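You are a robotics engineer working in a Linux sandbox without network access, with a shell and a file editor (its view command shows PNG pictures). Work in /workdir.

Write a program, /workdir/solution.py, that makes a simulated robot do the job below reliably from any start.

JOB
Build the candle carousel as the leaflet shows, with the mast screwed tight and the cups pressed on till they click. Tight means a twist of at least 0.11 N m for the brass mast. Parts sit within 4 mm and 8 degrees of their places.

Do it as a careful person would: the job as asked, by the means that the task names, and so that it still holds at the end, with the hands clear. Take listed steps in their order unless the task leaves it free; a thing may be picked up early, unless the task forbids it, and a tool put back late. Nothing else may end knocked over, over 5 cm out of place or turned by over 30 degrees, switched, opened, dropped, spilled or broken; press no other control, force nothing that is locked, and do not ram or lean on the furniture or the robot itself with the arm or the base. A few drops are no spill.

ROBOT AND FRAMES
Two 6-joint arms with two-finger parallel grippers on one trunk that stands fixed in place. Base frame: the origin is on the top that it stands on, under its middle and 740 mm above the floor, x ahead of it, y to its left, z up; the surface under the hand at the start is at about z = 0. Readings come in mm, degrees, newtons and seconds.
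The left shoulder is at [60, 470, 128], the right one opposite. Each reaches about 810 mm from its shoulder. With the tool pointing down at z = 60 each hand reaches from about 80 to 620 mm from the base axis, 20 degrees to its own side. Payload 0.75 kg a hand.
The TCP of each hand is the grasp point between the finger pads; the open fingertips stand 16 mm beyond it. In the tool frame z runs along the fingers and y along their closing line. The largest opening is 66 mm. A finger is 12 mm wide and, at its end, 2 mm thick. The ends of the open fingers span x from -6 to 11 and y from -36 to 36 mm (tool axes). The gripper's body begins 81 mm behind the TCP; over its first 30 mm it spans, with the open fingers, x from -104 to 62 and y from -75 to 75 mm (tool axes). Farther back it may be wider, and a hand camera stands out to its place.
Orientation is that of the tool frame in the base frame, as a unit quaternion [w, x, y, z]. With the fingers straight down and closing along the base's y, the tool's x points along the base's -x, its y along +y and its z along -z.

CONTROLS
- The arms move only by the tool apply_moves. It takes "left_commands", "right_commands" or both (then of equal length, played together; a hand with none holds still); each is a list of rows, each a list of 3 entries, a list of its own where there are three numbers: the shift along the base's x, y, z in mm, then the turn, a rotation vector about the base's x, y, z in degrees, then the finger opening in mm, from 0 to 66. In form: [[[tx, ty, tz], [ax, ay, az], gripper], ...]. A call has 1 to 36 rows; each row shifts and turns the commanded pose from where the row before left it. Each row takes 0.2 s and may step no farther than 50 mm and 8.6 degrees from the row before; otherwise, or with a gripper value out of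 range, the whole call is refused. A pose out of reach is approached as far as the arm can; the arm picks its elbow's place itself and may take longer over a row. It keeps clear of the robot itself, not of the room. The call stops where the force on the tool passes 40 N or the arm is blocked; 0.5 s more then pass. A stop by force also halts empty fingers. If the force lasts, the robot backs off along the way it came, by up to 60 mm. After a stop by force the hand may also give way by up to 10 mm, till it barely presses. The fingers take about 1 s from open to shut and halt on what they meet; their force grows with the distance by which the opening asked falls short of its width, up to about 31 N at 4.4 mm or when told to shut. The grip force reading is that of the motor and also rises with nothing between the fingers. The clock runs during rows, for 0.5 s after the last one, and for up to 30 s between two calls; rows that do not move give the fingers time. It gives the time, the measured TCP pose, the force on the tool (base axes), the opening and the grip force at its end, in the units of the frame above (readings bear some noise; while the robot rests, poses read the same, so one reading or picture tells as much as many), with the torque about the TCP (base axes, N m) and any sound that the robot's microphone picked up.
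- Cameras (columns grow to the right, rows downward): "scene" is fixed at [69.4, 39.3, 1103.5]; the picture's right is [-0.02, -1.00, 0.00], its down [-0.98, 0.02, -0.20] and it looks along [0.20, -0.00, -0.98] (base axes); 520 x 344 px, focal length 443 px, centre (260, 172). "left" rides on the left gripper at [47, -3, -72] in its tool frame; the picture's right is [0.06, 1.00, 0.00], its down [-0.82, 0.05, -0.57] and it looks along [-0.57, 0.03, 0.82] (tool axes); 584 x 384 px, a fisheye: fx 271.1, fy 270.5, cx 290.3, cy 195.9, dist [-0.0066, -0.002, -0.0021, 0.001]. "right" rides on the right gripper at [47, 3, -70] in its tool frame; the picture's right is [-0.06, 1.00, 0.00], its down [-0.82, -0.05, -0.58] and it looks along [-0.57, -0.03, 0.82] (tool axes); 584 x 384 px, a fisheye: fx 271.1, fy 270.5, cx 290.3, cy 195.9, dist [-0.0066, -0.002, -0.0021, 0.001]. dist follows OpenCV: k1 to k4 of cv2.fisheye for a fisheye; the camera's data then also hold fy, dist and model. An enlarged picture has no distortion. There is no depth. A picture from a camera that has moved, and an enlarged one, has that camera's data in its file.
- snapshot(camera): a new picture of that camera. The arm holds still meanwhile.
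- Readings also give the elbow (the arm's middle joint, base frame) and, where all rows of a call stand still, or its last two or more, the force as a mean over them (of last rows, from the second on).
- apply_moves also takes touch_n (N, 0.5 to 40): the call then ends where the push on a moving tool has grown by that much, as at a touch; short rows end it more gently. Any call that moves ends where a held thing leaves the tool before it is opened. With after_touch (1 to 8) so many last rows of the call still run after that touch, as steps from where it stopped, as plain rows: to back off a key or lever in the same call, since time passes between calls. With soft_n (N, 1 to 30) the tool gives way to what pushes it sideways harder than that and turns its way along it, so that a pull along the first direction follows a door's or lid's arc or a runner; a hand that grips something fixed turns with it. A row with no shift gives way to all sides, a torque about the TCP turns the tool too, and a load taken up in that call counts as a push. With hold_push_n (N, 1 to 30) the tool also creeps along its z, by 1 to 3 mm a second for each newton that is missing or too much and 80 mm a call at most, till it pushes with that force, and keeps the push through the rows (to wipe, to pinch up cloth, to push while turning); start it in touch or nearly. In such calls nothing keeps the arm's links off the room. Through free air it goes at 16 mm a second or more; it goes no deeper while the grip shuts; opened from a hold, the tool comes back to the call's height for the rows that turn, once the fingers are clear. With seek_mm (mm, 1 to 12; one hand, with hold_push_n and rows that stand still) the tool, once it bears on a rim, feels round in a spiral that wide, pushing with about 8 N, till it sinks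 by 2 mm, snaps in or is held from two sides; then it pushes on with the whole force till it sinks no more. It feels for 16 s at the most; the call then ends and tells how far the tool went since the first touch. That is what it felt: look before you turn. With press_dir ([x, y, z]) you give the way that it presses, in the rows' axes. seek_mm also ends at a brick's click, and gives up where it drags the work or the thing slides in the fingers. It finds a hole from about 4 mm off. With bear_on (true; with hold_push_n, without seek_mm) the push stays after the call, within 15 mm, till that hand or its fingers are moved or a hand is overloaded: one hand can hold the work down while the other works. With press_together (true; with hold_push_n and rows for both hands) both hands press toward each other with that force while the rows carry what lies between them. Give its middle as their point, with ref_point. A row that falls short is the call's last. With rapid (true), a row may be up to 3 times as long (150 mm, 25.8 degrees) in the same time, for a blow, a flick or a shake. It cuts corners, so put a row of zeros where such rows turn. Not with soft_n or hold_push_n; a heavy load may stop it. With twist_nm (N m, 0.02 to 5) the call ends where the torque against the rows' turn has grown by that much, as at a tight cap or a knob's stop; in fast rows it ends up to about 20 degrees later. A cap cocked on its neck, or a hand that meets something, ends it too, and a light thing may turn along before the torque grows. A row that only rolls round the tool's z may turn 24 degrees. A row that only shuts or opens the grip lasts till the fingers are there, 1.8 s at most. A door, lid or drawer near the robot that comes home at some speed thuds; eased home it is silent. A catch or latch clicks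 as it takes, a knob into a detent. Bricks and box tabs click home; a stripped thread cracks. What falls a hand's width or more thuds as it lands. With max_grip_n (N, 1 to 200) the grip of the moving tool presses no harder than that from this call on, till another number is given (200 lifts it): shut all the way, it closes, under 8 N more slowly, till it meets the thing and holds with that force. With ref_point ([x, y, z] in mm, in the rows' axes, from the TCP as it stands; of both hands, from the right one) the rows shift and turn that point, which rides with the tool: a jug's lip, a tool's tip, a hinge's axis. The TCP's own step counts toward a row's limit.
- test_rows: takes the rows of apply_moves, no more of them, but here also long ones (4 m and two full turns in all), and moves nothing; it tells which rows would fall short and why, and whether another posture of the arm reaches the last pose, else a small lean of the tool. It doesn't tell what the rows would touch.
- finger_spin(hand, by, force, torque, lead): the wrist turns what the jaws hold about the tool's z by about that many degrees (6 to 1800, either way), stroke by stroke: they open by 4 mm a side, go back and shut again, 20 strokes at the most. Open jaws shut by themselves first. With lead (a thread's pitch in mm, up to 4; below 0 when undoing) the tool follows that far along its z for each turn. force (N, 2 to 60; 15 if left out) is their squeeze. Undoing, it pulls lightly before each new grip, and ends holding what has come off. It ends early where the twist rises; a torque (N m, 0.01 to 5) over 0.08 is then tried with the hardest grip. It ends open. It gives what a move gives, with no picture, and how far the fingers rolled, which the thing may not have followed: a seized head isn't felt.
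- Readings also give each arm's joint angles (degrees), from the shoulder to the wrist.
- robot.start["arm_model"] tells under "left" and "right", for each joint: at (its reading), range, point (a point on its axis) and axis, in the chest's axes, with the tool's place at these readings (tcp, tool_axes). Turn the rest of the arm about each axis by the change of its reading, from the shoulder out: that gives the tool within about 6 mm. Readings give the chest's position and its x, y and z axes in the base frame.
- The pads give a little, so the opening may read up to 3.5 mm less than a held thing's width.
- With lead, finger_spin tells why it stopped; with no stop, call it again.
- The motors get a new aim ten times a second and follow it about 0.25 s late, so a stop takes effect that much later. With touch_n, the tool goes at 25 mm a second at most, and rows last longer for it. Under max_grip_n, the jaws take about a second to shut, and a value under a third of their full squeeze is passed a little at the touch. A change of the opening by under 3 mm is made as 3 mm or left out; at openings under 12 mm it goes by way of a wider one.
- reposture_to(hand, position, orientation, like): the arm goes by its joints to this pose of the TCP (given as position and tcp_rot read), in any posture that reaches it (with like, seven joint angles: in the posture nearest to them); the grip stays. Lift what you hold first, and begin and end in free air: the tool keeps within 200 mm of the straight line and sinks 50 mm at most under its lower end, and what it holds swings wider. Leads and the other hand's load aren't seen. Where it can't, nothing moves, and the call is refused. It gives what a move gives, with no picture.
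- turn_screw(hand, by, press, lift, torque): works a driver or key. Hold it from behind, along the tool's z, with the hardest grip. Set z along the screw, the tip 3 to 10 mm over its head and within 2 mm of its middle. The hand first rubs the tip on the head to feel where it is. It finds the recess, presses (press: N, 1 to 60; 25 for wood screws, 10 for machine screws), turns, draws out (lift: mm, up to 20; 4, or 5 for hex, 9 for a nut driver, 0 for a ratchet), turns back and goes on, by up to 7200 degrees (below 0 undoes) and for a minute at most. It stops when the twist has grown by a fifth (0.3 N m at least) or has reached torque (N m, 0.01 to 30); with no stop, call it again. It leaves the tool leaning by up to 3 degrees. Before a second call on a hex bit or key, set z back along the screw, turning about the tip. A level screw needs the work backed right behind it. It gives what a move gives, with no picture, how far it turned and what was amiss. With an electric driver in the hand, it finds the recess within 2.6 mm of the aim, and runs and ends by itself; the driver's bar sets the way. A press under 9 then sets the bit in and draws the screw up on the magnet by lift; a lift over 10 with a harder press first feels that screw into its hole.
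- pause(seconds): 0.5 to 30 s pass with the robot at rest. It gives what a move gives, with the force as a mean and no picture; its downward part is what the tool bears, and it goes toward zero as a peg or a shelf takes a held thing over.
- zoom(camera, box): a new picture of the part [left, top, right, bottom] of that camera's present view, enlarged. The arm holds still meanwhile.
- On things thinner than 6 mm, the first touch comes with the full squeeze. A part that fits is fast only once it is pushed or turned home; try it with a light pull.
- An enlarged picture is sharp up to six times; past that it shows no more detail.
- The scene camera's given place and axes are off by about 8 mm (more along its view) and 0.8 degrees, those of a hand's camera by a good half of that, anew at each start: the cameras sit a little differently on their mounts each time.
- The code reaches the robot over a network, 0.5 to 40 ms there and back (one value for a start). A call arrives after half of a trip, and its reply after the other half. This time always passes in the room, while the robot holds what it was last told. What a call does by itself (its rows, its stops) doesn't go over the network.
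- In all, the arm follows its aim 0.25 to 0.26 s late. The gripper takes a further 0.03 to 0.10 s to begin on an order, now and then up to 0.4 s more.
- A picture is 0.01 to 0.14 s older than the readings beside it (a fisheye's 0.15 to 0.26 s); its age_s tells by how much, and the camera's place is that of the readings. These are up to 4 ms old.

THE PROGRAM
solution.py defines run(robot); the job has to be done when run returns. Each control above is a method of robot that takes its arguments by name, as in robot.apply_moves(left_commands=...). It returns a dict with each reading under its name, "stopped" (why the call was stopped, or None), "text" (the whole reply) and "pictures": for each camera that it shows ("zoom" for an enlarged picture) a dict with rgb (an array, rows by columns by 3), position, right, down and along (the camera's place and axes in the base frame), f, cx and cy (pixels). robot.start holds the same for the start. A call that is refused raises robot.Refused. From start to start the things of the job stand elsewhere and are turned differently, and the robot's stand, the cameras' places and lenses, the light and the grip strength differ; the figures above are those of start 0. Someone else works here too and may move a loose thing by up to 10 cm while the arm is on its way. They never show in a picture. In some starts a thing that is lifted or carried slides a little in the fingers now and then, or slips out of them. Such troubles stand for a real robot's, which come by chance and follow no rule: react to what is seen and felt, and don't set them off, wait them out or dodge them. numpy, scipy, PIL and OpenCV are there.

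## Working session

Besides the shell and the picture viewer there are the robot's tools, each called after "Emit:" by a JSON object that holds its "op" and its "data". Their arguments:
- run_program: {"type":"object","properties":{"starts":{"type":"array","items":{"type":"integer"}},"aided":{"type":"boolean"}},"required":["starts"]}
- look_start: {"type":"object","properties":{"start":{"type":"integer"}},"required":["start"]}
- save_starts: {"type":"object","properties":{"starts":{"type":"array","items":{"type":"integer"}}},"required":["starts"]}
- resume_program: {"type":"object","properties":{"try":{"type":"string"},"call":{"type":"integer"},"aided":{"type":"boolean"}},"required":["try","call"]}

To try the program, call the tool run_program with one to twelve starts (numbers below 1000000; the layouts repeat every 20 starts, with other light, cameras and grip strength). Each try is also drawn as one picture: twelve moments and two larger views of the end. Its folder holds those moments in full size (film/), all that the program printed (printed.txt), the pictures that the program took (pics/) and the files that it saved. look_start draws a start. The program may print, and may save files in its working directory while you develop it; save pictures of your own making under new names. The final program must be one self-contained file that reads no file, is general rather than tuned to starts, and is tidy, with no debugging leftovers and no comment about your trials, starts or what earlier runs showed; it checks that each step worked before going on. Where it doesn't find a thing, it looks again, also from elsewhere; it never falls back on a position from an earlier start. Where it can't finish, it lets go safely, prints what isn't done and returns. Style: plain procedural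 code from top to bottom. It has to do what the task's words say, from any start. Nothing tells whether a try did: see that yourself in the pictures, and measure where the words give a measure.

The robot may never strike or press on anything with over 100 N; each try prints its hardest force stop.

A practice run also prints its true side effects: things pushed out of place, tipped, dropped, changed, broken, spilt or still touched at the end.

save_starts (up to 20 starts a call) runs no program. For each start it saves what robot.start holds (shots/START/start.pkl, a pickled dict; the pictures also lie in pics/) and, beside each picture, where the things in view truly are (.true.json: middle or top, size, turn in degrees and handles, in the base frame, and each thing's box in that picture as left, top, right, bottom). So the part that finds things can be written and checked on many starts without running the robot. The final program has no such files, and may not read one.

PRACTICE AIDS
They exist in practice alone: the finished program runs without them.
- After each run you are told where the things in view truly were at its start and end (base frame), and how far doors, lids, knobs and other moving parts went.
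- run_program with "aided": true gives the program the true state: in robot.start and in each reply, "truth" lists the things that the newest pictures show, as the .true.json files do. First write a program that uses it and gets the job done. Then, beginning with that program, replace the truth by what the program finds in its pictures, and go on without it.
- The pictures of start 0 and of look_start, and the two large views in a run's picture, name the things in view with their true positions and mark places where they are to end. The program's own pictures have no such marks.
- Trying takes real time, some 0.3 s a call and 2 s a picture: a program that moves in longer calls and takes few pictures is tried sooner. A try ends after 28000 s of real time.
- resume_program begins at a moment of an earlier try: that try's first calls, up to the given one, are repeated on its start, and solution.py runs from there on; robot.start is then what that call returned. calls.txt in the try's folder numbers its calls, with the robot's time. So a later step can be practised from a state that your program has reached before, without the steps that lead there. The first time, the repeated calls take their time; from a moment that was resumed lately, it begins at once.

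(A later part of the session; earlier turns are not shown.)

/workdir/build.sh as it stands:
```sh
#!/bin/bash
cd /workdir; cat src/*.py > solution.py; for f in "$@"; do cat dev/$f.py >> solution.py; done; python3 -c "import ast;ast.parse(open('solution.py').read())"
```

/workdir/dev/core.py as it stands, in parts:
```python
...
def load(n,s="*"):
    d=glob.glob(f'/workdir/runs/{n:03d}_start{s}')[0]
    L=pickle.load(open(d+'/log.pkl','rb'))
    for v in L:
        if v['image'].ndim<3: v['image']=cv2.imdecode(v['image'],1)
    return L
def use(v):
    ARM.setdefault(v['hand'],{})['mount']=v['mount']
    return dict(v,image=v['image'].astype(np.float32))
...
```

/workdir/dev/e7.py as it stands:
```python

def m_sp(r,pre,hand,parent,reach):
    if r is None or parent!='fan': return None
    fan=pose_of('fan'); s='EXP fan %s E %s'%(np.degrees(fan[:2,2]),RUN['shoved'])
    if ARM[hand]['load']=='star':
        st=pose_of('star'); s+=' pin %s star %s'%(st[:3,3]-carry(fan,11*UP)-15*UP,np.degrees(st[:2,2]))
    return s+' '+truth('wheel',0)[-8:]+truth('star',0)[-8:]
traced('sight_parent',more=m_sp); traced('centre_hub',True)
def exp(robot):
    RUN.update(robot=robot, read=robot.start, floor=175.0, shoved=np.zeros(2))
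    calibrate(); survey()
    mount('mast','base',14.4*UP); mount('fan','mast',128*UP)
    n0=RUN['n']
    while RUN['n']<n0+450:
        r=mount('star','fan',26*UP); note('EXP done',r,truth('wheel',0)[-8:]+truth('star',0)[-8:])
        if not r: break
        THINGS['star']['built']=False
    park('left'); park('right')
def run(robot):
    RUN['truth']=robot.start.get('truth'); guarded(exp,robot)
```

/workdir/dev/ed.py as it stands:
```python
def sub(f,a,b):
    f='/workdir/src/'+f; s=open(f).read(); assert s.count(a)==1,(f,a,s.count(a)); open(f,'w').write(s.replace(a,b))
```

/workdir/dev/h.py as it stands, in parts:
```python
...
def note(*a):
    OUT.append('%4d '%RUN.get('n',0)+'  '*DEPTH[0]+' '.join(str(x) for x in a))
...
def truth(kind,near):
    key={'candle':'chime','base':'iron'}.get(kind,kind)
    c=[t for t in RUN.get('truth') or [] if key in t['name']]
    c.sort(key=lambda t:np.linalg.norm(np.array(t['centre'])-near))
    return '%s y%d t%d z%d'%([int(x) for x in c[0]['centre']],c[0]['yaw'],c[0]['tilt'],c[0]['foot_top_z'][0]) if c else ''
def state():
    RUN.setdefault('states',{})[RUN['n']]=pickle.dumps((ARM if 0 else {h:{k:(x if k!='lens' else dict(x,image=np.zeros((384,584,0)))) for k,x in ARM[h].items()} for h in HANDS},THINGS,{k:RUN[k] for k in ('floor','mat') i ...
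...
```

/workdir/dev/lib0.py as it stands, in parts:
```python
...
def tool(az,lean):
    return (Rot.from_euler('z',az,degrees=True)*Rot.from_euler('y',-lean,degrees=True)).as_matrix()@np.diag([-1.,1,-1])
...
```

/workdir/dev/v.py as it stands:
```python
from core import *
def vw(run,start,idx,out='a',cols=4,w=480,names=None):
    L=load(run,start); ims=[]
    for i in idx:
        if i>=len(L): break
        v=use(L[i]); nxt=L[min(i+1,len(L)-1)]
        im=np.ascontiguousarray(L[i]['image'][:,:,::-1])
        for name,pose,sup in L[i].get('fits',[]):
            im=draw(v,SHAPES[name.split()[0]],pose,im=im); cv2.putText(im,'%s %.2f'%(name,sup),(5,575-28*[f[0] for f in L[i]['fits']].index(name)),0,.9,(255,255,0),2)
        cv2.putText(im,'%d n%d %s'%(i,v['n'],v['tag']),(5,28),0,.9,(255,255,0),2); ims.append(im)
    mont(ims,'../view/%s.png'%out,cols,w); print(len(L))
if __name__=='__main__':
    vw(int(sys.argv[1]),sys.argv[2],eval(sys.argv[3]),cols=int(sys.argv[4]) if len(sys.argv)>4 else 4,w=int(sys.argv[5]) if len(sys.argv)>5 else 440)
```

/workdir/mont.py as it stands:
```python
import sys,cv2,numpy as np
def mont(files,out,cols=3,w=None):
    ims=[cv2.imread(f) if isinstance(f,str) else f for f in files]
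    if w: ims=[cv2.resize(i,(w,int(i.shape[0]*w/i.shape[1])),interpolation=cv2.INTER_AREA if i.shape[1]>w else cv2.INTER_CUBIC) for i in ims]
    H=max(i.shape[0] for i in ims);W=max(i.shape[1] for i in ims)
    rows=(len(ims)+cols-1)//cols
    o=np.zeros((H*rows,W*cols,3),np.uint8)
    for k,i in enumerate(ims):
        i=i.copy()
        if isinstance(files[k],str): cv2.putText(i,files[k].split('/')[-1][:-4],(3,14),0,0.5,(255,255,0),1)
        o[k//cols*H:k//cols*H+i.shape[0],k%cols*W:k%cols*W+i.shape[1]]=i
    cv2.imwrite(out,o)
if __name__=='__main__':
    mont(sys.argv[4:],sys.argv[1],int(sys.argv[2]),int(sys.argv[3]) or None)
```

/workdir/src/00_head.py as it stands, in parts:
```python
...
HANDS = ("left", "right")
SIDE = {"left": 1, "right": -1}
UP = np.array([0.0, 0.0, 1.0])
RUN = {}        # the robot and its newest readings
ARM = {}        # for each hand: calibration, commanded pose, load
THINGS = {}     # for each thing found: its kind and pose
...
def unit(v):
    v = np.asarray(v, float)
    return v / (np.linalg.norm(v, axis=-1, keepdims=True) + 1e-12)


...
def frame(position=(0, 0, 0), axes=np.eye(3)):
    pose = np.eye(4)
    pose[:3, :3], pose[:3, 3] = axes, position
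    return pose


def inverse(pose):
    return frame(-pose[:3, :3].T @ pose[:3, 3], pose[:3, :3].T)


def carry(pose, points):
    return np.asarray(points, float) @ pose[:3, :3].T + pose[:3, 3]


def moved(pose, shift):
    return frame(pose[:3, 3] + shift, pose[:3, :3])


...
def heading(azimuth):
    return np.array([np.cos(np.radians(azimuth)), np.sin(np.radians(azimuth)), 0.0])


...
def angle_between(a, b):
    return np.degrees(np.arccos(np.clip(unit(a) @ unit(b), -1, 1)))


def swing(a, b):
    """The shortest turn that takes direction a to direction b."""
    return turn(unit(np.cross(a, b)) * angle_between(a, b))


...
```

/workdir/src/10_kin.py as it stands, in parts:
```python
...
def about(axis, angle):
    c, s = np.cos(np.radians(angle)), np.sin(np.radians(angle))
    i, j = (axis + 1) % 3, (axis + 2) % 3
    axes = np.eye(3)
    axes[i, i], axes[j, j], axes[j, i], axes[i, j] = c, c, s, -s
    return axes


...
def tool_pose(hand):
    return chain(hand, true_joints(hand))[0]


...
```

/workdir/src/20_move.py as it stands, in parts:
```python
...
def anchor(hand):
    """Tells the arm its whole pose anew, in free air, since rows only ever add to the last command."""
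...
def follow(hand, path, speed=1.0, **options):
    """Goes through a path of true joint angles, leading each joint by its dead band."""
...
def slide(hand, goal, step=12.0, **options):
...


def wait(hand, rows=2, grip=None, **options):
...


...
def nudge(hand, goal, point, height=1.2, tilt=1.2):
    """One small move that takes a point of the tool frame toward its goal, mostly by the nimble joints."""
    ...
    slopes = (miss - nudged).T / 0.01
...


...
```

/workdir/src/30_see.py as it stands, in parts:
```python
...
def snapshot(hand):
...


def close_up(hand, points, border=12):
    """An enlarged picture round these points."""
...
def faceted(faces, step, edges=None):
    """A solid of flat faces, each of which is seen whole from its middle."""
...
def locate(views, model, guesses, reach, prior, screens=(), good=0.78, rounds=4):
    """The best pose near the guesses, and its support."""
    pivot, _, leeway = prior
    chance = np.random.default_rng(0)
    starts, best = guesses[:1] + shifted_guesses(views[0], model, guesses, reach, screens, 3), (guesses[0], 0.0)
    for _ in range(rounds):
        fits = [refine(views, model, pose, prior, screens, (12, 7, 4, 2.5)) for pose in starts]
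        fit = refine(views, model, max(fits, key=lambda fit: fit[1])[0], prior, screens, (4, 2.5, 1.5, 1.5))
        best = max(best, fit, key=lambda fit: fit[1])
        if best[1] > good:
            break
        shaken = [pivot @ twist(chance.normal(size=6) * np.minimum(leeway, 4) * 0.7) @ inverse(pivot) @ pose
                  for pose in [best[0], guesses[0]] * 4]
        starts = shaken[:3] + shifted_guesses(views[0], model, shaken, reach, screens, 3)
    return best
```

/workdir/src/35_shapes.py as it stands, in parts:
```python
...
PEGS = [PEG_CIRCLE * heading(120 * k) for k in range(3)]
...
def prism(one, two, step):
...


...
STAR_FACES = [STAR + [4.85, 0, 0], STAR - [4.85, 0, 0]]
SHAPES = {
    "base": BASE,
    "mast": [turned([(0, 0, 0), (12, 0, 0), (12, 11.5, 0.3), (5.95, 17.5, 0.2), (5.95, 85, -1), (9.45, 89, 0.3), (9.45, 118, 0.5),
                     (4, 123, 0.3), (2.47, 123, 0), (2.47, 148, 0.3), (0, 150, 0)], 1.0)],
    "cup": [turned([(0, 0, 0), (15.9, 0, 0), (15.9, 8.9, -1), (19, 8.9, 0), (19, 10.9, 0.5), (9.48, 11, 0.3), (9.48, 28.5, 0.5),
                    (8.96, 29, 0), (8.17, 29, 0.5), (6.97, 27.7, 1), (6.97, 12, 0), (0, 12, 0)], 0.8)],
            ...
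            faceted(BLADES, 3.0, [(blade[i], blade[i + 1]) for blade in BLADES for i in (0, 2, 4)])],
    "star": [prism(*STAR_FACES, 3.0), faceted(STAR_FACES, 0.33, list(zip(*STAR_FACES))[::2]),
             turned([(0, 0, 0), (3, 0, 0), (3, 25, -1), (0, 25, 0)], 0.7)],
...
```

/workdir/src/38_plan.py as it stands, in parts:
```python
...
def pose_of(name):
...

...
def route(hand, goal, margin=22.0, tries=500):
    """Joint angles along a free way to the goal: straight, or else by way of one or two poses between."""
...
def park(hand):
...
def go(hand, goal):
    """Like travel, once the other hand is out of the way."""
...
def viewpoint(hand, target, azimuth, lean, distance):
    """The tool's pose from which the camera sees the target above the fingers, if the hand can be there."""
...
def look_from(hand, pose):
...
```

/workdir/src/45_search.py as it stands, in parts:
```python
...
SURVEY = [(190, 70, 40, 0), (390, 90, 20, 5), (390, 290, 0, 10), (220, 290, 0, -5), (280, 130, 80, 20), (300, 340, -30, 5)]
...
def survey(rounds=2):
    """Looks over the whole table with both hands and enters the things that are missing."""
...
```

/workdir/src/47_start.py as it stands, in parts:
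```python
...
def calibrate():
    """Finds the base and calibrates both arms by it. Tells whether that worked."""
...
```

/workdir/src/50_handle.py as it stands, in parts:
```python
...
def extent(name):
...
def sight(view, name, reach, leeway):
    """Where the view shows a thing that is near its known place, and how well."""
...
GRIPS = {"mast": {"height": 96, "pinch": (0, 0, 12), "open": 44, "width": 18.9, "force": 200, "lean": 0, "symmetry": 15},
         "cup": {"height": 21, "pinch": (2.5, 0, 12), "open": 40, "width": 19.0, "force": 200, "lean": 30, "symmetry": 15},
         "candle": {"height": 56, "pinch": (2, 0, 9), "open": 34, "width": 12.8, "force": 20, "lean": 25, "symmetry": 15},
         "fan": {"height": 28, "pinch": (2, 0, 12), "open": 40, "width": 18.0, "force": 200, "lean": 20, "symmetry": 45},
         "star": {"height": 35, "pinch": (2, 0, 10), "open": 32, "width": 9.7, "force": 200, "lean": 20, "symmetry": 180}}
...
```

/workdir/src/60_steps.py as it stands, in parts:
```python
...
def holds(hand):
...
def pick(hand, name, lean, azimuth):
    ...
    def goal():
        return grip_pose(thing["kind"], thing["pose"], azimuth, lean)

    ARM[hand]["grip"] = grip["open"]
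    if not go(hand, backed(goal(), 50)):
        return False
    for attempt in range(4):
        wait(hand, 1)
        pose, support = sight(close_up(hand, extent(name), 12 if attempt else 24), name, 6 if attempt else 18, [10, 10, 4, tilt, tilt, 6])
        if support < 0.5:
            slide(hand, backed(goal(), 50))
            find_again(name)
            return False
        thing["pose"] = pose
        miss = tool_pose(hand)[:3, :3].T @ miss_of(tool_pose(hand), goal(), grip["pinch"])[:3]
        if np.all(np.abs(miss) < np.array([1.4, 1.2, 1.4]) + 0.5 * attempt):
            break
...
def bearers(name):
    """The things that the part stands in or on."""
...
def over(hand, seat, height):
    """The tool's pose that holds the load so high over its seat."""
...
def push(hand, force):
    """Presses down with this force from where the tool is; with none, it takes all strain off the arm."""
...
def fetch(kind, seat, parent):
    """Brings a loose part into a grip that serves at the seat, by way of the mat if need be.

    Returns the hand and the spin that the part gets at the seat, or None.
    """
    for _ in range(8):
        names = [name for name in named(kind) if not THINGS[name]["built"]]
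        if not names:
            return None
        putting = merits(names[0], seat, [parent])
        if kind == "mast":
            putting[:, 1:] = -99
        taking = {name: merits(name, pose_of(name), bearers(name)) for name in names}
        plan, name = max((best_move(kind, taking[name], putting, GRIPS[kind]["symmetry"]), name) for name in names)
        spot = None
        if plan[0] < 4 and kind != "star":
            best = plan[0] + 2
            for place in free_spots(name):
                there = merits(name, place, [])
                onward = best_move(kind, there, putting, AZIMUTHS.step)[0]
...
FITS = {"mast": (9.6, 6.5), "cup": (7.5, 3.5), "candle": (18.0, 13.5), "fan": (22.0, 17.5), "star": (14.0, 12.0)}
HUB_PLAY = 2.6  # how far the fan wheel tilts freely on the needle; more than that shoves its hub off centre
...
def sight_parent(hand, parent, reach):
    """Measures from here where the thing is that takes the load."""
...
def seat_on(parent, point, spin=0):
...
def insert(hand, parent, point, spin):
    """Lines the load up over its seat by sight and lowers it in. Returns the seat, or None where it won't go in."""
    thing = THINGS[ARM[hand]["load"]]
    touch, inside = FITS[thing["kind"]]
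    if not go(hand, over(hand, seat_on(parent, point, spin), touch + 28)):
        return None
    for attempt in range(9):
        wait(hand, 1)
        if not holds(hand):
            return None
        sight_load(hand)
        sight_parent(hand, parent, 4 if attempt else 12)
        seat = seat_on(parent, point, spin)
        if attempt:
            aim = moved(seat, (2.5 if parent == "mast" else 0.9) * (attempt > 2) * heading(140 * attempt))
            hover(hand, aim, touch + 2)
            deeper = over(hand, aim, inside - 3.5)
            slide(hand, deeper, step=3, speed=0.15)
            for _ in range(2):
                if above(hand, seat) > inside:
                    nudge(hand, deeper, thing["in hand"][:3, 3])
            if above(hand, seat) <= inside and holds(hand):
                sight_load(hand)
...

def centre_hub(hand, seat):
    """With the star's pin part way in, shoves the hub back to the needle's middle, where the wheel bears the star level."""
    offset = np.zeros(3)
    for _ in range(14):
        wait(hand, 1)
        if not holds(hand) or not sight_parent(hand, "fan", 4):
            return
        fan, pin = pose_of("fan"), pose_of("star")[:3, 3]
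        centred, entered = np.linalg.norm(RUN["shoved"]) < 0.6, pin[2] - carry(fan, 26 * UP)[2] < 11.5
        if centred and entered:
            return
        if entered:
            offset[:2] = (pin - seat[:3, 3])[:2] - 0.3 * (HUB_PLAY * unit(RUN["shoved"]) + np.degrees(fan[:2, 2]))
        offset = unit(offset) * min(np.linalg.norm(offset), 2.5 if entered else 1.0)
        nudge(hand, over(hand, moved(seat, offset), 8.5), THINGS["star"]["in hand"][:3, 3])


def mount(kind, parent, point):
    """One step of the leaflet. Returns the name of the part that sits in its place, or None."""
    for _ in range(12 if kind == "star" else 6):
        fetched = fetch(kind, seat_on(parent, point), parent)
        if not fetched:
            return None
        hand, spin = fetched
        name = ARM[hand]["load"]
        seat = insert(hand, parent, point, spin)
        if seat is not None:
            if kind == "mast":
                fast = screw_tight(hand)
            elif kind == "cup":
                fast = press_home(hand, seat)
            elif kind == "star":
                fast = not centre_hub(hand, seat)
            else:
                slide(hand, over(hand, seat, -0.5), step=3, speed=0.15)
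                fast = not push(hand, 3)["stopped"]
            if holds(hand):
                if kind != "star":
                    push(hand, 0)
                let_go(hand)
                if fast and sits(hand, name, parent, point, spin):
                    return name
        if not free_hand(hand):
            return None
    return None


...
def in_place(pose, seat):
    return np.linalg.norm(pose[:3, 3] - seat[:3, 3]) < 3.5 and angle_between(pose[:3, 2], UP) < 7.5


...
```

```bash
cd /workdir; for s in 28 30 23; do echo "== $s"; awk '/> mount \(star/{f=1} f&&(/EXP fan/||/> centre_hub/||/< sits/||/> pick/)' runs/033_start$s/log.txt | sed 's/  */ /g; s/\[ /[/g; s/sight_parent EXP //; s/> centre_hub.*/>c/' | cut -c1-110 | head -70; done
```

```text
== 28
 258 > pick (left star 20 -90)
 278 fan [-0.4 -0.1] E [0. 0.] pin [0.9 1.6 32.2] star [0.6 -1.7] t0 z151 t1 z210
 282 fan [-0.4 -0.1] E [0. 0.] pin [-0.4 -2.5 24.9] star [0.3 0.1] t0 z151 t2 z202
 287 >c
 289 fan [-0.6 -0.2] E [0. 0.] pin [0.1 -0.2 9.3] star [-0.2 0.3] t0 z151 t1 z187
 293 fan [-3.9 -1.7] E [-1.6 -0.7] t4 z146 t6 z176
 294 < sits False
 294 > pick (left star 30 -90)
 314 fan [-0.8 -0.2] E [-1.6 -0.7] pin [-0.8 -1.1 43.3] star [-0.1 0.2] t0 z151 t1 z220
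 318 fan [-0.7 -0.3] E [-1.6 -0.7] pin [0.5 0.5 22.9] star [0.1 -0.1] t0 z151 t2 z200
 326 >c
 328 fan [-1.9 0.1] E [-1.6 -0.7] pin [-1.1 -0.4 9.6] star [-0.3 -2.4] t1 z149 t1 z188
 331 fan [-1.3 0.5] E [-1.6 -0.7] pin [-0.5 -0.2 9.6] star [-0.3 -2.4] t1 z150 t1 z188
 334 fan [-0.6 0.3] E [-1.6 -0.7] pin [-0.1 -0.3 9.7] star [-0.5 -2.4] t1 z150 t1 z188
 337 fan [0.9 1.3] E [-1.1 -0.3] pin [0.9 -0. 7.2] star [-0.7 -2.5] t2 z148 t1 z185
 340 fan [-0.6 -0.3] E [-1.1 -0.3] pin [0.3 -1.5 7.8] star [-0.4 -1.8] t0 z151 t1 z186
 343 fan [-0.1 -0.2] E [-1.1 -0.3] pin [0.6 -1.2 8.1] star [-0.4 -1.8] t0 z151 t1 z186
 346 fan [2.2 1.2] E [-0.2 0.1] pin [1.7 -0.5 8.3] star [-0.4 -1.8] t3 z147 t1 z187
 350 fan [2.6 1. ] E [0.1 0.2] t3 z147 t9 z176
 351 < sits False
 351 > pick (left star 30 -90)
 368 fan [-0.5 -0.1] E [1.1 0.4] pin [-0.2 -0.9 42.9] star [0.5 0.2] t0 z151 t2 z219
 372 fan [-0.6 -0.2] E [1.1 0.4] pin [0.6 1.9 23.5] star [-0.4 -2.5] t0 z151 t2 z201
 376 >c
 378 fan [-0.6 1. ] E [1.1 0.4] pin [-0.1 -0.5 9.2] star [-0.1 2.6] t1 z149 t1 z186
 381 fan [-0.6 1.3] E [1.1 0.4] pin [0.1 -0.6 8.8] star [-0.2 2.7] t2 z149 t1 z186
 384 fan [-0.7 1.2] E [1.1 0.4] pin [-0.6 -1.4 8.7] star [-0.3 2.7] t2 z149 t1 z186
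 387 fan [-1.6 -0.1] E [1. 0.4] pin [-1.1 -2.3 8.6] star [-0.4 2.8] t1 z150 t1 z186
 390 fan [-2.1 -0. ] E [0.4 0.3] pin [-1.4 -2.2 8.7] star [-0.4 2.8] t2 z149 t1 z186
 394 fan [1.5 3.3] E [0.6 0.8] t4 z146t10 z174
 395 < sits False
 395 > pick (left star 20 -90)
 413 fan [-0.4 0.5] E [0.5 1.1] pin [0. 0.5 43.3] star [0.1 -0.1] t1 z150 t1 z221
 417 fan [-0.5 0.5] E [0.5 1.1] pin [-1.3 -0.4 21.6] star [-0.1 -1.2] t1 z150 t1 z200
 425 >c
 427 fan [2. 3.8] E [0.8 1.5] pin [1.6 1.4 9.3] star [-0.4 -0.2] t5 z145 t2 z187
 430 fan [-0.5 0.1] E [0.8 1.5] pin [-0.2 -0.8 7.9] star [-0. 0.3] t0 z150 t2 z186
 433 fan [-0.5 0.1] E [0.8 1.5] pin [-0.3 -0.8 8. ] star [-0. 0.3] t0 z150 t2 z186
 436 fan [-0.5 0.1] E [0.8 1.5] pin [-0.4 -0.8 8.2] star [-0.1 0.4] t0 z150 t2 z186
 439 fan [-0.9 -0.2] E [0.8 1.5] pin [-0.8 -1.1 8.4] star [-0.1 0.4] t0 z151 t2 z186
 442 fan [-1.2 -0.2] E [0.8 1.5] pin [-0.8 -1.3 8.8] star [-0.1 0.4] t1 z150 t2 z187
 445 fan [-1.1 -2.2] E [0.1 0.1] pin [-0.6 -2.4 9.3] star [-0.3 0.8] t2 z148 t2 z187
 449 fan [-0.6 0.1] E [0.1 0.1] t0 z151 t7 z175
 450 < sits True
 450 > pick (left star 30 -90)
 474 fan [-0.1 0.1] E [0.1 0.1] pin [-0.7 -1.3 43.2] star [-0.1 0.6] t0 z151 t2 z221
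 478 fan [-0.2 0.1] E [0.1 0.1] pin [-0.8 -0.7 24.9] star [0.1 -0.5] t0 z151 t1 z203
 487 >c
 489 fan [1. 1.3] E [0.1 0.1] pin [0.5 0.9 10.1] star [0.2 0.3] t2 z149 t2 z187
 493 fan [1.9 3.2] E [0.6 0.9] t4 z146t11 z173
 494 < sits False
 494 > pick (left star 20 -90)
 511 fan [-0.5 0. ] E [0.6 1. ] pin [0.6 0.1 42.5] star [-0.1 -0.1] t0 z151 t1 z221
 515 fan [-0.6 0. ] E [0.6 1. ] pin [-0.1 0.1 23.7] star [0.2 -1.1] t0 z151 t1 z202
 519 >c
 521 fan [0.7 1.6] E [0.6 1. ] pin [1. -0.2 7.3] star [-0.2 0.1] t2 z148 t1 z186
 524 fan [0.9 1.7] E [0.6 1. ] pin [1.1 -0.3 7.6] star [-0.4 0.1] t2 z148 t1 z186
 527 fan [-1. -0.8] E [0.6 1. ] pin [-0.7 -2. 8.3] star [0. 0.5] t1 z150 t2 z186
 530 fan [-1.2 -0.4] E [0.6 1. ] pin [-0.9 -1.8 9.1] star [-0. 0.6] t1 z150 t2 z187
 533 fan [-1.3 -0.3] E [0.6 1. ] pin [-0.9 -1.8 9.4] star [-0. 0.6] t1 z150 t2 z187
 536 fan [-1.4 -0.3] E [0.6 1. ] pin [-1. -1.7 9.6] star [-0. 0.6] t1 z150 t2 z188
 539 fan [-0.6 -1.1] E [0.6 1. ] pin [-0.4 -2.2 9.9] star [-0.1 0.8] t1 z150 t2 z188
 542 fan [-0.5 -1.4] E [0.6 1. ] pin [-0.1 -2.5 10. ] star [-0.2 0.9] t1 z150 t2 z188
 545 fan [-0.5 -0.3] E [0.6 1. ] pin [0.4 -1.3 7.6] star [-0.4 0.6] t0 z151 t2 z186
 548 fan [-0.6 -0.3] E [0.6 1. ] pin [0.3 -1.4 7.7] star [-0.4 0.6] t0 z151 t2 z186
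 551 fan [-0.5 -0.3] E [0.6 1. ] pin [0.2 -1.5 7.9] star [-0.4 0.6] t0 z151 t2 z186
 554 fan [-0.6 -0.4] E [0.6 1. ] pin [0.2 -1.6 8.2] star [-0.4 0.6] t0 z151 t2 z186
 557 fan [-2.7 -2.6] E [-0.9 -0.7] pin [-1.5 -2.9 9. ] star [0. 1.2] t3 z147 t2 z187
 560 fan [2.1 -1.8] E [-0.3 -0.9] pin [1.8 -1.8 7.8] star [-0.9 0.8] t3 z147 t2 z186
 565 fan [-2.7 2.1] E [-1.1 0. ] t3 z148t10 z174
== 30
 249 > pick (left star 20 -90)
 267 fan [-0.1 0. ] E [0. 0.] pin [1. 0.9 35.7] star [0.1 -0.6] t0 z151 t1 z213
 271 fan [-0.1 -0.2] E [0. 0.] pin [2.1 -0.9 23.4] star [-0.2 -0.4] t0 z151 t0 z201
 274 >c
 276 fan [-0.5 1. ] E [0. 0.] pin [-0.5 0.1 9.1] star [0.4 0.4] t1 z149 t1 z187
 280 fan [0.8 -3.4] E [0.2 -0.9] t3 z146t10 z173
 281 < sits False
 281 > pick (left star 40 -90)
 301 fan [3.1 -2.1] E [0.6 -1.3] pin [0.2 -1.9 42.8] star [0.1 -0.2] t4 z146 t0 z220
 305 fan [3.1 -2.1] E [0.7 -1.3] pin [1. 1. 24.4] star [-0.4 -0.8] t4 z146 t0 z202
 308 >c
 310 fan [3.1 -2.3] E [0.7 -1.3] pin [1. -1.6 9.4] star [0.5 0.7] t4 z146 t1 z186
 313 fan [-1.3 0.8] E [0.5 -1.1] pin [-1. 1. 5.9] star [1.1 0. ] t2 z149 t1 z183
 316 fan [-0.5 1. ] E [0.5 -1.1] pin [-0.5 1. 6. ] star [1.1 0. ] t1 z149 t1 z183
 319 fan [-0.5 1.3] E [0.5 -1.1] pin [-0.5 1.2 6.2] star [1.1 0. ] t2 z149 t1 z183
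 322 fan [-1. 3.] E [-0.1 0.5] pin [-0.7 1.9 7.7] star [1.1 0. ] t3 z147 t1 z184
 326 fan [-0.2 -0.1] E [-0.1 0.5] t0 z151 t1 z177
 327 < sits True
 327 > pick (left star 30 -90)
 348 fan [-0.1 -0.1] E [-0.1 0.5] pin [1. -1.4 41.8] star [0.1 -0.1] t0 z151 t0 z220
 352 fan [-0.1 -0.1] E [-0.1 0.5] pin [-0.5 -0.4 24.8] star [0.1 0.3] t0 z151 t0 z202
 355 >c
 357 fan [0.2 3.4] E [-0.1 0.8] pin [0.2 2. 9.2] star [-0.4 -0.6] t4 z147 t0 z187
 360 fan [-0.6 0.9] E [-0.1 0.8] pin [-0.1 0. 8.9] star [-0.4 -0.3] t1 z150 t0 z186
 363 fan [-0.2 -0.1] E [-0.1 0.8] pin [-0.2 -0.2 9. ] star [-0.4 -0.3] t0 z151 t0 z186
 366 fan [-1.7 -2.8] E [-0.6 -0.4] pin [-1.1 -2. 10.2] star [-0.1 0.2] t3 z147 t1 z187
 369 fan [1.1 0.7] E [-0.6 -0.4] pin [1.1 0.4 9. ] star [-0.5 -0.3] t1 z149 t0 z186
 372 fan [1.4 0.3] E [-0.6 -0.4] pin [1.2 0.2 9. ] star [-0.5 -0.3] t2 z149 t0 z186
 375 fan [1.4 0.3] E [-0.6 -0.4] pin [1.1 0.4 8.9] star [-0.5 -0.3] t2 z149 t0 z186
 378 fan [1. 0.8] E [-0.6 -0.4] pin [1. 0.6 8.1] star [-0.5 -0.3] t1 z149 t0 z185
 381 fan [0.6 1.4] E [-0.6 -0.4] pin [0.8 0.9 8.1] star [-0.5 -0.3] t2 z149 t0 z185
 384 fan [1.9 0.4] E [-0.5 -0.4] pin [1.4 0.6 8.2] star [-1. -0.2] t2 z148 t1 z185
 387 fan [1.9 1.8] E [-0.1 0. ] pin [1.3 1. 7. ] star [-0.8 -0.2] t3 z147 t1 z184
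 391 fan [0.5 0.3] E [-0.1 0. ] t1 z150 t6 z175
 392 < sits True
 392 > pick (left star 30 -90)
 418 fan [-0.2 -0.1] E [-0.1 0. ] pin [1.4 -1. 41.9] star [-0.2 0.1] t0 z151 t0 z220
 422 fan [-0.2 -0.1] E [-0.1 0. ] pin [-1.3 -1.2 25. ] star [0.4 4.2] t0 z151 t0 z202
 431 >c
 433 fan [1.1 1.9] E [-0.1 0. ] pin [0.9 0.3 7. ] star [-0.4 -3.9] t2 z148 t4 z183
 437 fan [-0.1 -0.1] E [-0.1 0. ] t0 z151 t7 z175
 438 < sits True
 438 > pick (left star 30 -90)
 455 fan [-0.6 0.2] E [-0.1 0. ] pin [1.7 -0.6 42.7] star [-0.1 -0.2] t1 z150 t0 z220
 459 fan [-0.6 0.3] E [-0.1 0. ] pin [0.5 1.2 23.6] star [-0. -0.1] t1 z150 t0 z201
 463 >c
 465 fan [0.1 1.6] E [-0.1 0. ] pin [0.4 0.1 10.2] star [-0.1 0.1] t2 z149 t0 z188
 469 fan [-1.3 3.6] E [-0.4 1.1] t4 z146t11 z173
 470 < sits False
 470 > pick (left star 20 -90)
 487 fan [-2.6 4.5] E [-1.2 2.3] pin [-0.9 1.1 43.1] star [-0.2 0.3] t5 z143 t0 z221
 491 fan [-2.7 4.4] E [-1.2 2.3] pin [0.7 0.8 22.9] star [-0.5 -1.4] t5 z143 t0 z201
 494 >c
 496 fan [-1. 2.4] E [-1.2 2.3] pin [-0.1 0.8 8.1] star [0.2 0.3] t3 z147 t2 z186
 499 fan [0.9 1.6] E [-1.2 2.3] pin [0.9 -0.1 8.6] star [-0.1 0.6] t2 z148 t2 z186
 502 fan [0.9 1.6] E [-1.2 2.3] pin [0.9 -0.2 8.9] star [-0.1 0.7] t2 z148 t2 z187
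 505 fan [2.4 -0.1] E [0.2 1.4] pin [1.5 -1.2 7.6] star [-0.3 1. ] t2 z148 t2 z185
 508 fan [-1.6 2. ] E [0.2 1.4] pin [-1.3 0.4 7.5] star [0.1 0.7] t3 z147 t2 z185
 511 fan [-1.9 2.3] E [0.2 1.4] pin [-0.8 -0.2 8.1] star [-0. 0.9] t3 z147 t2 z186
 514 fan [0.7 -0.6] E [0.2 1.4] pin [0.5 -1.7 9. ] star [-0.3 1. ] t1 z150 t2 z187
 517 fan [0.2 -1.5] E [0.2 1.1] pin [0.1 -2.2 9.5] star [-0.3 1.2] t1 z149 t2 z187
 520 fan [0.8 -2.3] E [0.3 0.3] pin [0.5 -2.6 9.9] star [-0.4 1.4] t2 z148 t3 z187
 524 fan [-0.1 -0.1] E [0.3 0.3] t0 z151 t7 z175
 525 < sits True
 525 > pick (left star 30 -90)
 550 fan [-0.4 0.3] E [0.3 0.3] pin [-0.6 0.5 43.2] star [0.3 0.1] t0 z151 t1 z220
 554 fan [-0.5 0.3] E [0.3 0.3] pin [0.7 -1.4 25.6] star [0.1 0.7] t0 z151 t1 z203
 561 >c
 563 fan [0. 4.1] E [0.2 1.5] pin [0.3 1.7 8.1] star [0. -1.4] t4 z146 t0 z186
 566 fan [1. 2.4] E [0.2 1.5] pin [1. 0.4 6.9] star [-0.2 -1.1] t3 z148 t0 z185
== 23
 219 > pick (left star 30 -90)
 244 fan [-0.1 -0.1] E [0. 0.] pin [3.8 -0.5 30.1] star [0.3 0.2] t0 z151 t0 z208
 248 fan [-0.1 0. ] E [0. 0.] pin [0.4 0.2 23.8] star [-0.4 -0.1] t0 z151 t1 z202
 255 >c
 257 fan [-0.1 -0.1] E [0. 0.] pin [-0.5 -0.6 8.6] star [-0.3 0.3] t0 z151 t0 z186
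 261 fan [-0.2 -0.1] E [0. 0.] t0 z151 t0 z177
 262 < sits True
 262 > pick (left star 40 -90)
 281 fan [3.8 1.9] E [1.5 0.8] pin [0.4 -1.1 42.8] star [0.3 -0. ] t5 z145 t1 z220
 285 fan [3.9 1.9] E [1.5 0.8] pin [0.7 0.1 24.5] star [0.2 1.2] t5 z145 t1 z202
 290 >c
 292 fan [0.9 1.2] E [1.5 0.8] pin [-0.1 -0.5 7.4] star [-0.1 -0.1] t2 z148 t0 z185
 295 fan [-2.6 -1.5] E [-0.3 -0.2] pin [-1.7 -2. 6.7] star [0.4 0.3] t3 z147 t1 z184
 299 fan [-3.3 0.1] E [-0.8 -0.2] t3 z148 t9 z176
 300 < sits False
 300 > pick (left star 30 -90)
 317 fan [-0.2 0. ] E [-1.2 0. ] pin [-0.3 0.9 44.4] star [-0.4 0.1] t0 z151 t1 z222
 321 fan [-0.2 -0.1] E [-1.2 0. ] pin [0.4 -0.4 22.3] star [-0.1 -0.1] t0 z151 t1 z199
 327 >c
 329 fan [-0.9 0.3] E [-1.2 0. ] pin [-0.7 -0.4 8. ] star [0.4 -1. ] t1 z150 t1 z186
 332 fan [0.3 2.9] E [-0.9 0.6] pin [0.5 0.7 8.2] star [-0.1 -1.2] t3 z148 t1 z186
 335 fan [0.6 2.5] E [-0.9 0.6] pin [0.8 0.3 8.8] star [-0.2 -1.1] t3 z148 t1 z187
 338 fan [3.4 -1. ] E [0.9 -0.1] pin [2. -1.9 8.2] star [-0.4 -0.6] t4 z147 t1 z186
 341 fan [-0.1 -0.3] E [0.9 -0.1] pin [-0.6 -1.5 8.6] star [-0. -0.7] t0 z151 t1 z186
 344 fan [-3.1 -0.7] E [-0.5 -0.3] pin [-2.1 -1.4 9.2] star [0.4 -0.5] t3 z148 t1 z187
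 348 fan [-0.2 -0.1] E [-0.5 -0.3] t0 z151 t0 z177
 349 < sits True
 349 > pick (left star 40 -90)
 375 fan [-0.3 -0.1] E [-0.5 -0.3] pin [1.8 -1.7 44.4] star [0. 0.1] t0 z151 t0 z222
 379 fan [-0.2 -0.2] E [-0.5 -0.3] pin [0.8 1.2 21.6] star [0.2 -0.3] t0 z151 t0 z199
 387 >c
 389 fan [-1.6 0.3] E [-0.5 -0.3] pin [-1.5 0.2 10.7] star [0.3 -0.5] t2 z149 t0 z188
 393 fan [-0.3 -0.1] E [-0.5 -0.3] t0 z151 t0 z177
 394 < sits True
 394 > pick (left star 40 -90)
 415 fan [-0.9 -0.1] E [-0.5 -0.3] pin [0.9 -1.8 44.6] star [-0.3 1. ] t1 z150 t1 z222
 419 fan [-0.8 -0.2] E [-0.5 -0.3] pin [0.6 0.1 29.5] star [-0.1 -0.8] t1 z150 t0 z207
 427 >c
 429 fan [-3.9 1.2] E [-1.5 0.2] pin [-2.8 0.7 11.6] star [0.1 0.6] t4 z145 t1 z188
 432 fan [0.4 1.3] E [-1.5 0.2] pin [0.5 1.3 10.7] star [-0.5 0.5] t2 z149 t1 z187
 435 fan [0.9 1. ] E [-1.5 0.2] pin [0.8 1. 10.5] star [-0.6 0.6] t2 z149 t1 z187
 438 fan [2.4 1.4] E [-0.1 0.6] pin [1.5 0.9 9.3] star [-0.8 0.6] t3 z147 t1 z186
 441 fan [3.3 1.1] E [0.7 0.7] pin [1.8 0.5 7.5] star [-0.8 0.6] t4 z146 t1 z184
 444 fan [0.4 0.3] E [0.7 0.7] pin [0. -0.3 6.9] star [-0.6 0.7] t0 z151 t1 z183
 447 fan [-2.9 -0.8] E [-0.5 0.2] pin [-1.9 -0.8 7.3] star [-0.1 0.9] t3 z148 t2 z184
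 451 fan [-3.3 -0.7] E [-0.9 0.1] t3 z147t10 z176
 452 < sits False
 452 > pick (left star 30 -90)
 474 fan [-5.1 1.7] E [-2.7 0.5] pin [-0.3 -0.6 41.9] star [-0.2 -0.2] t5 z144 t2 z219
 478 fan [-5. 1.6] E [-2.7 0.5] pin [-2.3 0. 23.2] star [0.2 -0.2] t5 z144 t2 z200
 488 >c
 490 fan [-4. 2.8] E [-2.7 0.5] pin [-1.4 0.5 8.5] star [-0.3 -0.3] t5 z144 t2 z186
 493 fan [-2.9 1.1] E [-2.7 0.5] pin [-0.5 -1.4 8.4] star [-0.5 0.2] t3 z147 t1 z186
 496 fan [-2.6 0.9] E [-2.7 0.5] pin [-0.1 -1.4 8.1] star [-0.5 0.2] t3 z147 t1 z185
 499 fan [-2.7 0.9] E [-2.7 0.5] pin [-0.2 -1.5 8.1] star [-0.6 0.2] t3 z147 t1 z185
 502 fan [-0.5 -0. ] E [-2.7 0.5] pin [1. -1.5 8. ] star [-0.7 -0. ] t1 z150 t1 z185
 505 fan [-0.5 -0.1] E [-2.7 0.5] pin [1.1 -1.5 8.1] star [-0.7 -0. ] t1 z150 t1 z185
 508 fan [-0.5 0.1] E [-2.7 0.5] pin [1.2 -1.4 8.3] star [-0.7 0.2] t1 z150 t1 z186
 511 fan [-0.3 0. ] E [-2.7 0.5] pin [1.3 -1.4 8.5] star [-0.7 0.2] t0 z151 t1 z186
 514 fan [0.1 -0. ] E [-2.4 0.5] pin [1.5 -1.5 8.7] star [-0.7 0.2] t0 z151 t1 z186
 517 fan [1.2 1.1] E [-1.4 0.6] pin [2. -0.9 9. ] star [-0.8 0.2] t2 z149 t1 z186
 520 fan [1.2 1.2] E [-1.3 0.7] pin [2. -0.9 9. ] star [-0.8 0.2] t2 z148 t1 z186
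 523 fan [0.4 1.5] E [-1.3 0.7] pin [1.6 -0.7 9.1] star [-0.6 0.1] t2 z149 t1 z186
 526 fan [0.4 1.2] E [-1.3 0.7] pin [1.6 -0.8 9.1] star [-0.6 0.1] t1 z149 t1 z186
 529 fan [0.4 1.3] E [-1.3 0.7] pin [1. -1.3 9.2] star [-0.7 0.4] t1 z149 t1 z186
 534 fan [-2.9 3. ] E [-1.5 0.9] t4 z145t10 z174
 535 < sits False
 535 > pick (left star 30 -90)
 560 fan [-1. 1.6] E [-1.1 1.2] pin [0.4 0.1 43. ] star [-0.5 0.4] t2 z149 t1 z221
 564 fan [-1. 1.6] E [-1.1 1.2] pin [-0.4 1. 23. ] star [0.3 0.3] t2 z149 t0 z200
```

```bash
cd /workdir/dev; python3 v.py 33 37 "(92,93,94,136,137,138)" 3 440 | tail -1; grep -E "#(9[1-6]|13[5-9]) " ../runs/033_start37/log.txt | cut -c1-130
```

```text
227
 339         sight #91 star 0.76 d[ 3.5 -5.8  3.3] tilt 5.2 at [307.8   4.4 181.4]  [305, 12, 207] y90 t4 z176
 345         sight #92 star 0.60 d[-0.4  6.7  4.9] tilt 6.8 at [307.5  11.1 186.3]  [305, 12, 207] y90 t4 z176
 349         sight #93 star 0.67 d[-0.8  6.4 -9.1] tilt 5.5 at [306.7  17.5 177.2]  [305, 12, 207] y90 t4 z176
 354         sight #94 star 0.52 d[-2.4  1.5  0.9] tilt 5.4 at [304.3  19.  178. ]  [305, 12, 207] y90 t4 z176
 358         sight_load #96 0.75 d[  1.1 -10.7  -0.5] turn 8.1 tilt 2.9 open 8.9  [306, 12, 208] y92 t3 z176
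 469       sight #135 star 0.68 d[ 2.   4.8 -5.2] tilt 4.5 at [306.6  14.5 172.8]  [306, 12, 207] y91 t6 z175
 472         sight #136 star 0.69 d[ 0.3 -0.7 -0.4] tilt 5.0 at [304.9   9.1 177.6]  [306, 12, 207] y91 t6 z175
 475         sight #137 star 0.71 d[ 5.1 -8.4 -1. ] tilt 5.7 at [309.7   1.3 177. ]  [306, 12, 207] y91 t6 z175
 484         sight #138 star 0.38 d[0.9 4.3 5.8] tilt 7.1 at [310.6   5.6 182.8]  [306, 12, 207] y91 t6 z175
 488             sight #139 star 0.82 d[-6.   7.2  0.1] tilt 6.2 at [303.7   8.5 177. ]  [306, 12, 207] y91 t6 z175
```

View /workdir/view/a.png

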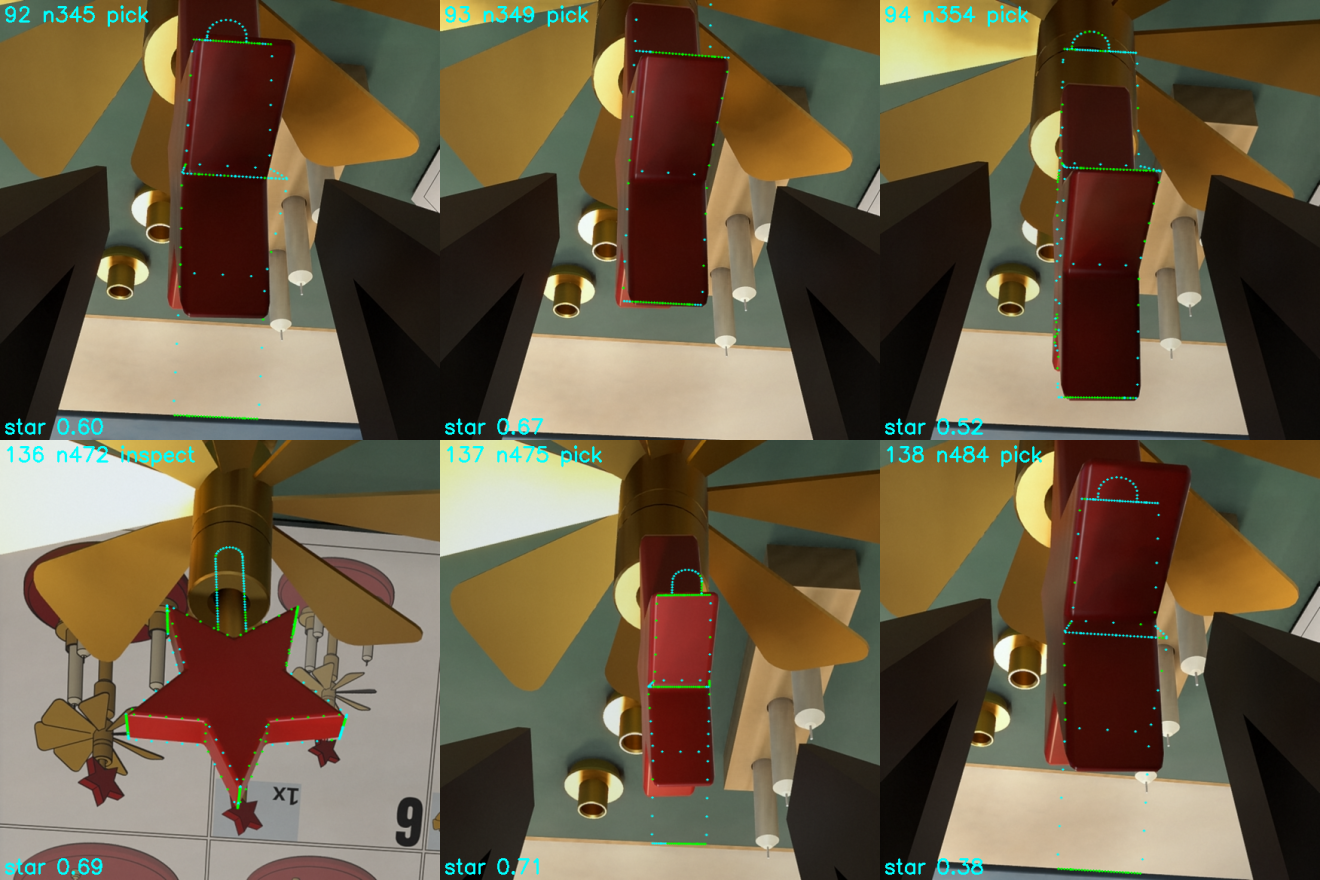

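```bash
cd /workdir/dev; cat > st2.py <<'E'
from core import *
from multiprocessing import Pool
def star(long,tip):
    return [prism(*STAR_FACES,long),faceted(STAR_FACES,tip,list(zip(*STAR_FACES))[::2]),SHAPES['star'][2]]
models={'3/.33':star(3,.33),'1.5/.7':star(1.5,.7),'1.0/.5':star(1.0,.5),'1.2/1.0':star(1.2,1.0)}
def job(s):
    L=load(33,s); out={k:[] for k in models}; sp={k:[] for k in models}
    idx=[i for i,e in enumerate(L) if e['load'] is None and e.get('fits') and e['fits'][0][0]=='star' and e['things']['star']['pose'][2,3]>150 and e['tag'] in('pick','sits')]
    for i in idx[:14]:
        e=L[i]; v=use(e); fan=e['things']['fan']['pose']; st=e['things']['star']['pose']
        was=frame(carry(fan,26*UP),swing(st[:3,2],UP)@st[:3,:3]) if e['tag']=='sits' and angle_between(fan[:3,2],UP)<2 else frame(carry(fan,26*UP),st[:3,:3])
        for k,m in models.items():
            p,sup=locate([v],m,[was],12,(was,was,[10,10,4,3,3,6]),[(SHAPES['fan'],fan)])
            out[k].append([np.linalg.norm(carry(p,7*UP)-carry(fan,33*UP)),sup])
    groups=[]; last=None
    for i,e in enumerate(L):
        if e['load']=='star' and e.get('fits') and e['fits'][0][0]=='star':
            if last is None: groups.append([])
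            groups[-1].append(i); last=i
        elif e['load']!='star': last=None
    for g in groups[:3]:
        g=g[1:6]
        if len(g)<3: continue
        for k,model in models.items():
            o=[]
            for i in g:
                e=L[i]; v=use(e); tool=e['tool']; was=tool@L[g[0]-1]['things']['star']['in hand']; pivot=tool@frame(GRIPS['star']['pinch'])
                p,sup=locate([v],model,[was],6,(pivot,was,[3,1,3,1,5,3])); h=inverse(tool)@p
                o.append([*h[:3,3],np.degrees(np.arctan2(h[0,2],-h[2,2])),sup])
            o=np.array(o); sp[k].append([*o[:,:4].std(0),o[:,4].mean()])
    return out,sp
with Pool(2) as P: R=P.map(job,sys.argv[1:])
for k in models:
    a=np.array(sum([r[0][k] for r in R],[])); b=np.array(sum([r[1][k] for r in R],[]))
    print(k,len(a),'median %.1f'%np.median(a[:,0]),'>3:',(a[:,0]>3).sum(),'>6:',(a[:,0]>6).sum(),'sup',np.percentile(a[:,1],[5,50]),'load rms',np.sqrt(np.mean(b**2,0)))
E
time python3 st2.py 37 28 26 22
```

```text
3/.33 56 median 1.8 >3: 14 >6: 4 sup [0.65 0.78] load rms [0.24 0.07 0.53 0.55 0.76]
1.5/.7 56 median 1.5 >3: 11 >6: 5 sup [0.57 0.75] load rms [0.36 0.1  0.52 0.53 0.71]
1.0/.5 56 median 1.5 >3: 10 >6: 5 sup [0.55 0.74] load rms [0.31 0.1  0.51 0.54 0.7 ]
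1.2/1.0 56 median 1.5 >3: 10 >6: 5 sup [0.57 0.74] load rms [0.35 0.1  0.49 0.54 0.68]
real	1m56.079s
user	3m42.668s
sys	0m0.647s
```

```bash
cd /workdir/dev; python3 - <<'E'
from ed import sub
sub('35_shapes.py','prism(*STAR_FACES, 3.0), faceted(STAR_FACES, 0.33,','prism(*STAR_FACES, 1.5), faceted(STAR_FACES, 0.6,')
sub('30_see.py','''    pivot, _, leeway = prior
    chance = np.random.default_rng(0)
''','''    def worth(fit):
        return fit[1] - 0.05 * min(np.linalg.norm(fit[0][:3, 3] - guess[:3, 3]) / reach for guess in guesses) ** 2

    pivot, _, leeway = prior
    chance = np.random.default_rng(0)
''')
sub('30_see.py','''max(fits, key=lambda fit: fit[1])[0], prior, screens, (4, 2.5, 1.5, 1.5))
        best = max(best, fit, key=lambda fit: fit[1])''','''max(fits, key=worth)[0], prior, screens, (4, 2.5, 1.5, 1.5))
        best = max(best, fit, key=worth)''')
sub('60_steps.py','''        pose, support = sight(close_up(hand, extent(name), 12 if attempt else 24), name, 6 if attempt else 18, [10, 10, 4, tilt, tilt, 6])''',
'''        reach = 6 if attempt or bearers(name) else 18
        pose, support = sight(close_up(hand, extent(name), 6 + reach), name, reach, [reach / 2, reach / 2, 3, tilt, tilt, 6])''')
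s=open('/workdir/src/60_steps.py').read()
a=s.index('def centre_hub'); b=s.index('def mount(')
s=s[:a]+'''def balance_star(hand, seat):
    """Lowers the star's pin to the hole's floor and steers it till the wheel hangs level with its hub centred.

    A wheel whose hub sits off the needle's middle tips over under the star, so the pin shoves the hub back.
    """
    offset = np.zeros(3)
    for step in range(24):
        nudge(hand, over(hand, moved(seat, offset), 1.5), THINGS["star"]["in hand"][:3, 3])
        wait(hand, 1)
        if not holds(hand) or not sight_parent(hand, "fan", 4):
            return
        fan, pin = pose_of("fan"), pose_of("star")[:3, 3]
        wanted = -HUB_PLAY * unit(RUN["shoved"]) * (np.linalg.norm(RUN["shoved"]) > 0.6 + 0.01 * step)
        miss = wanted - np.degrees(fan[:2, 2])
        if not wanted.any() and np.linalg.norm(miss) < 1.3 + 0.06 * step and pin[2] - carry(fan, 26 * UP)[2] < 3.2:
            return
        offset[:2] = (pin - seat[:3, 3])[:2] + 0.3 * miss
        offset *= min(1, 2.5 / (np.linalg.norm(offset) + 1e-9))


'''+s[b:]
s=s.replace('fast = not centre_hub(hand, seat)','fast = not balance_star(hand, seat)').replace('angle_between(pose[:3, 2], UP) < 7.5','angle_between(pose[:3, 2], UP) < 5.5')
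s=s.replace('''    for attempt in range(9):
        wait(hand, 1)''','''    drift = np.zeros(3)
    for attempt in range(9):
        wait(hand, 1)''')
s=s.replace('''aim = moved(seat, (2.5 if parent == "mast" else 0.9) * (attempt > 2) * heading(140 * attempt))''','''aim = moved(seat, (2.5 if parent == "mast" else 0.9) * (attempt > 3) * heading(140 * attempt) - drift)''')
s=s.replace('''                return None
            push(hand, 0)
        slide(hand, over(hand, seat, touch + 10), speed=0.4)''','''                return None
            drift = 0.7 * drift + 0.4 * np.clip(pose_of(ARM[hand]["load"])[:3, 3] - seat[:3, 3], -2.5, 2.5) * [1, 1, 0]
            push(hand, 0)
        slide(hand, over(hand, seat, touch + 10), speed=0.4)''')
open('/workdir/src/60_steps.py','w').write(s)
E
cd ..; sed -i "s/traced('centre_hub',True)/traced('balance_star',True)/" dev/e7.py
cat > dev/e9.py <<'E'

def drop(kind,seat,parent,rs):
    f=fetch(kind,seat,parent)
    if not f: note('EXP nofetch',kind); return
    hand,spin=f; name=ARM[hand]['load']
    park(HANDS[hand=='left'])
    if not ARM[hand]['anchored']: anchor(hand)
    path=route(hand,over(hand,seat@frame(axes=about(2,spin)),FITS[kind][0]+28))
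    if not path: return
    k=max(1,int(rs.uniform(0.1,0.8)*len(path)))
    follow(hand,path[:k]); p=pose_of(name)
    r=follow(hand,path[k:k+3] or path[-1:],0.5,grip=GRIPS[kind]['open']); wait(hand,8)
    ARM[hand]['load']=None; del THINGS[name]
    slide(hand,moved(tool_pose(hand),[0,0,max(0,230-tool_pose(hand)[2,3])])); park(hand)
    T=RUN['robot'].snapshot(camera='scene')['truth']
    note('EXP drop',name,p[:3,3],[(t['centre'],t['tilt']) for t in T if {'candle':'chime'}.get(kind,kind) in t['name']])
def exp(robot):
    RUN.update(robot=robot, read=robot.start, floor=175.0, shoved=np.zeros(2))
    rs=np.random.default_rng(int(abs(robot.start['pictures']['scene']['position'][0])*10))
    calibrate(); survey()
    built=rs.uniform()<0.7
    if built:
        mount('mast','base',14.4*UP); mount('fan','mast',128*UP)
        n0=RUN['n']
        while RUN['n']<n0+260:
            r=mount('star','fan',26*UP); note('EXP done',r,truth('wheel',0)[-8:]+truth('star',0)[-8:])
            if not r: break
            THINGS['star']['built']=False
    base=THINGS['base']['pose']
    if built:
        f=fetch('star',seat_on('fan',26*UP),'fan')
        if f:
            hand=f[0]; go(hand,moved(tool_pose(hand),[-60,130*SIDE[hand],-rs.uniform(0,80)])); wait(hand,8,32); ARM[hand]['load']=None; del THINGS['star']; park(hand)
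    else:
        drop('star',frame(carry(base,168*UP)),'base',rs); drop('fan',frame(carry(base,142*UP)),'base',rs); drop('mast',seat_on('base',14.4*UP),'base',rs)
    for k in range(3): drop('candle',seat_on('base',PEGS[k]+25*UP),'base',rs)
    for k in range(3): drop('cup',seat_on('base',PEGS[k]+14.2*UP),'base',rs)
    park('left'); park('right'); state(); note('EXP dropped all')
    RUN['floor']=175.0; RUN['tag']='after'
    for hand in HANDS:
        for x, y, azimuth, lean in SURVEY:
            if look_from(hand, viewpoint(hand, [x, SIDE[hand] * y, 10], -SIDE[hand] * azimuth, lean, 370)): snapshot(hand)
    park('left'); park('right')
E
./build.sh h e7 e9
```

```text
(no output)
```

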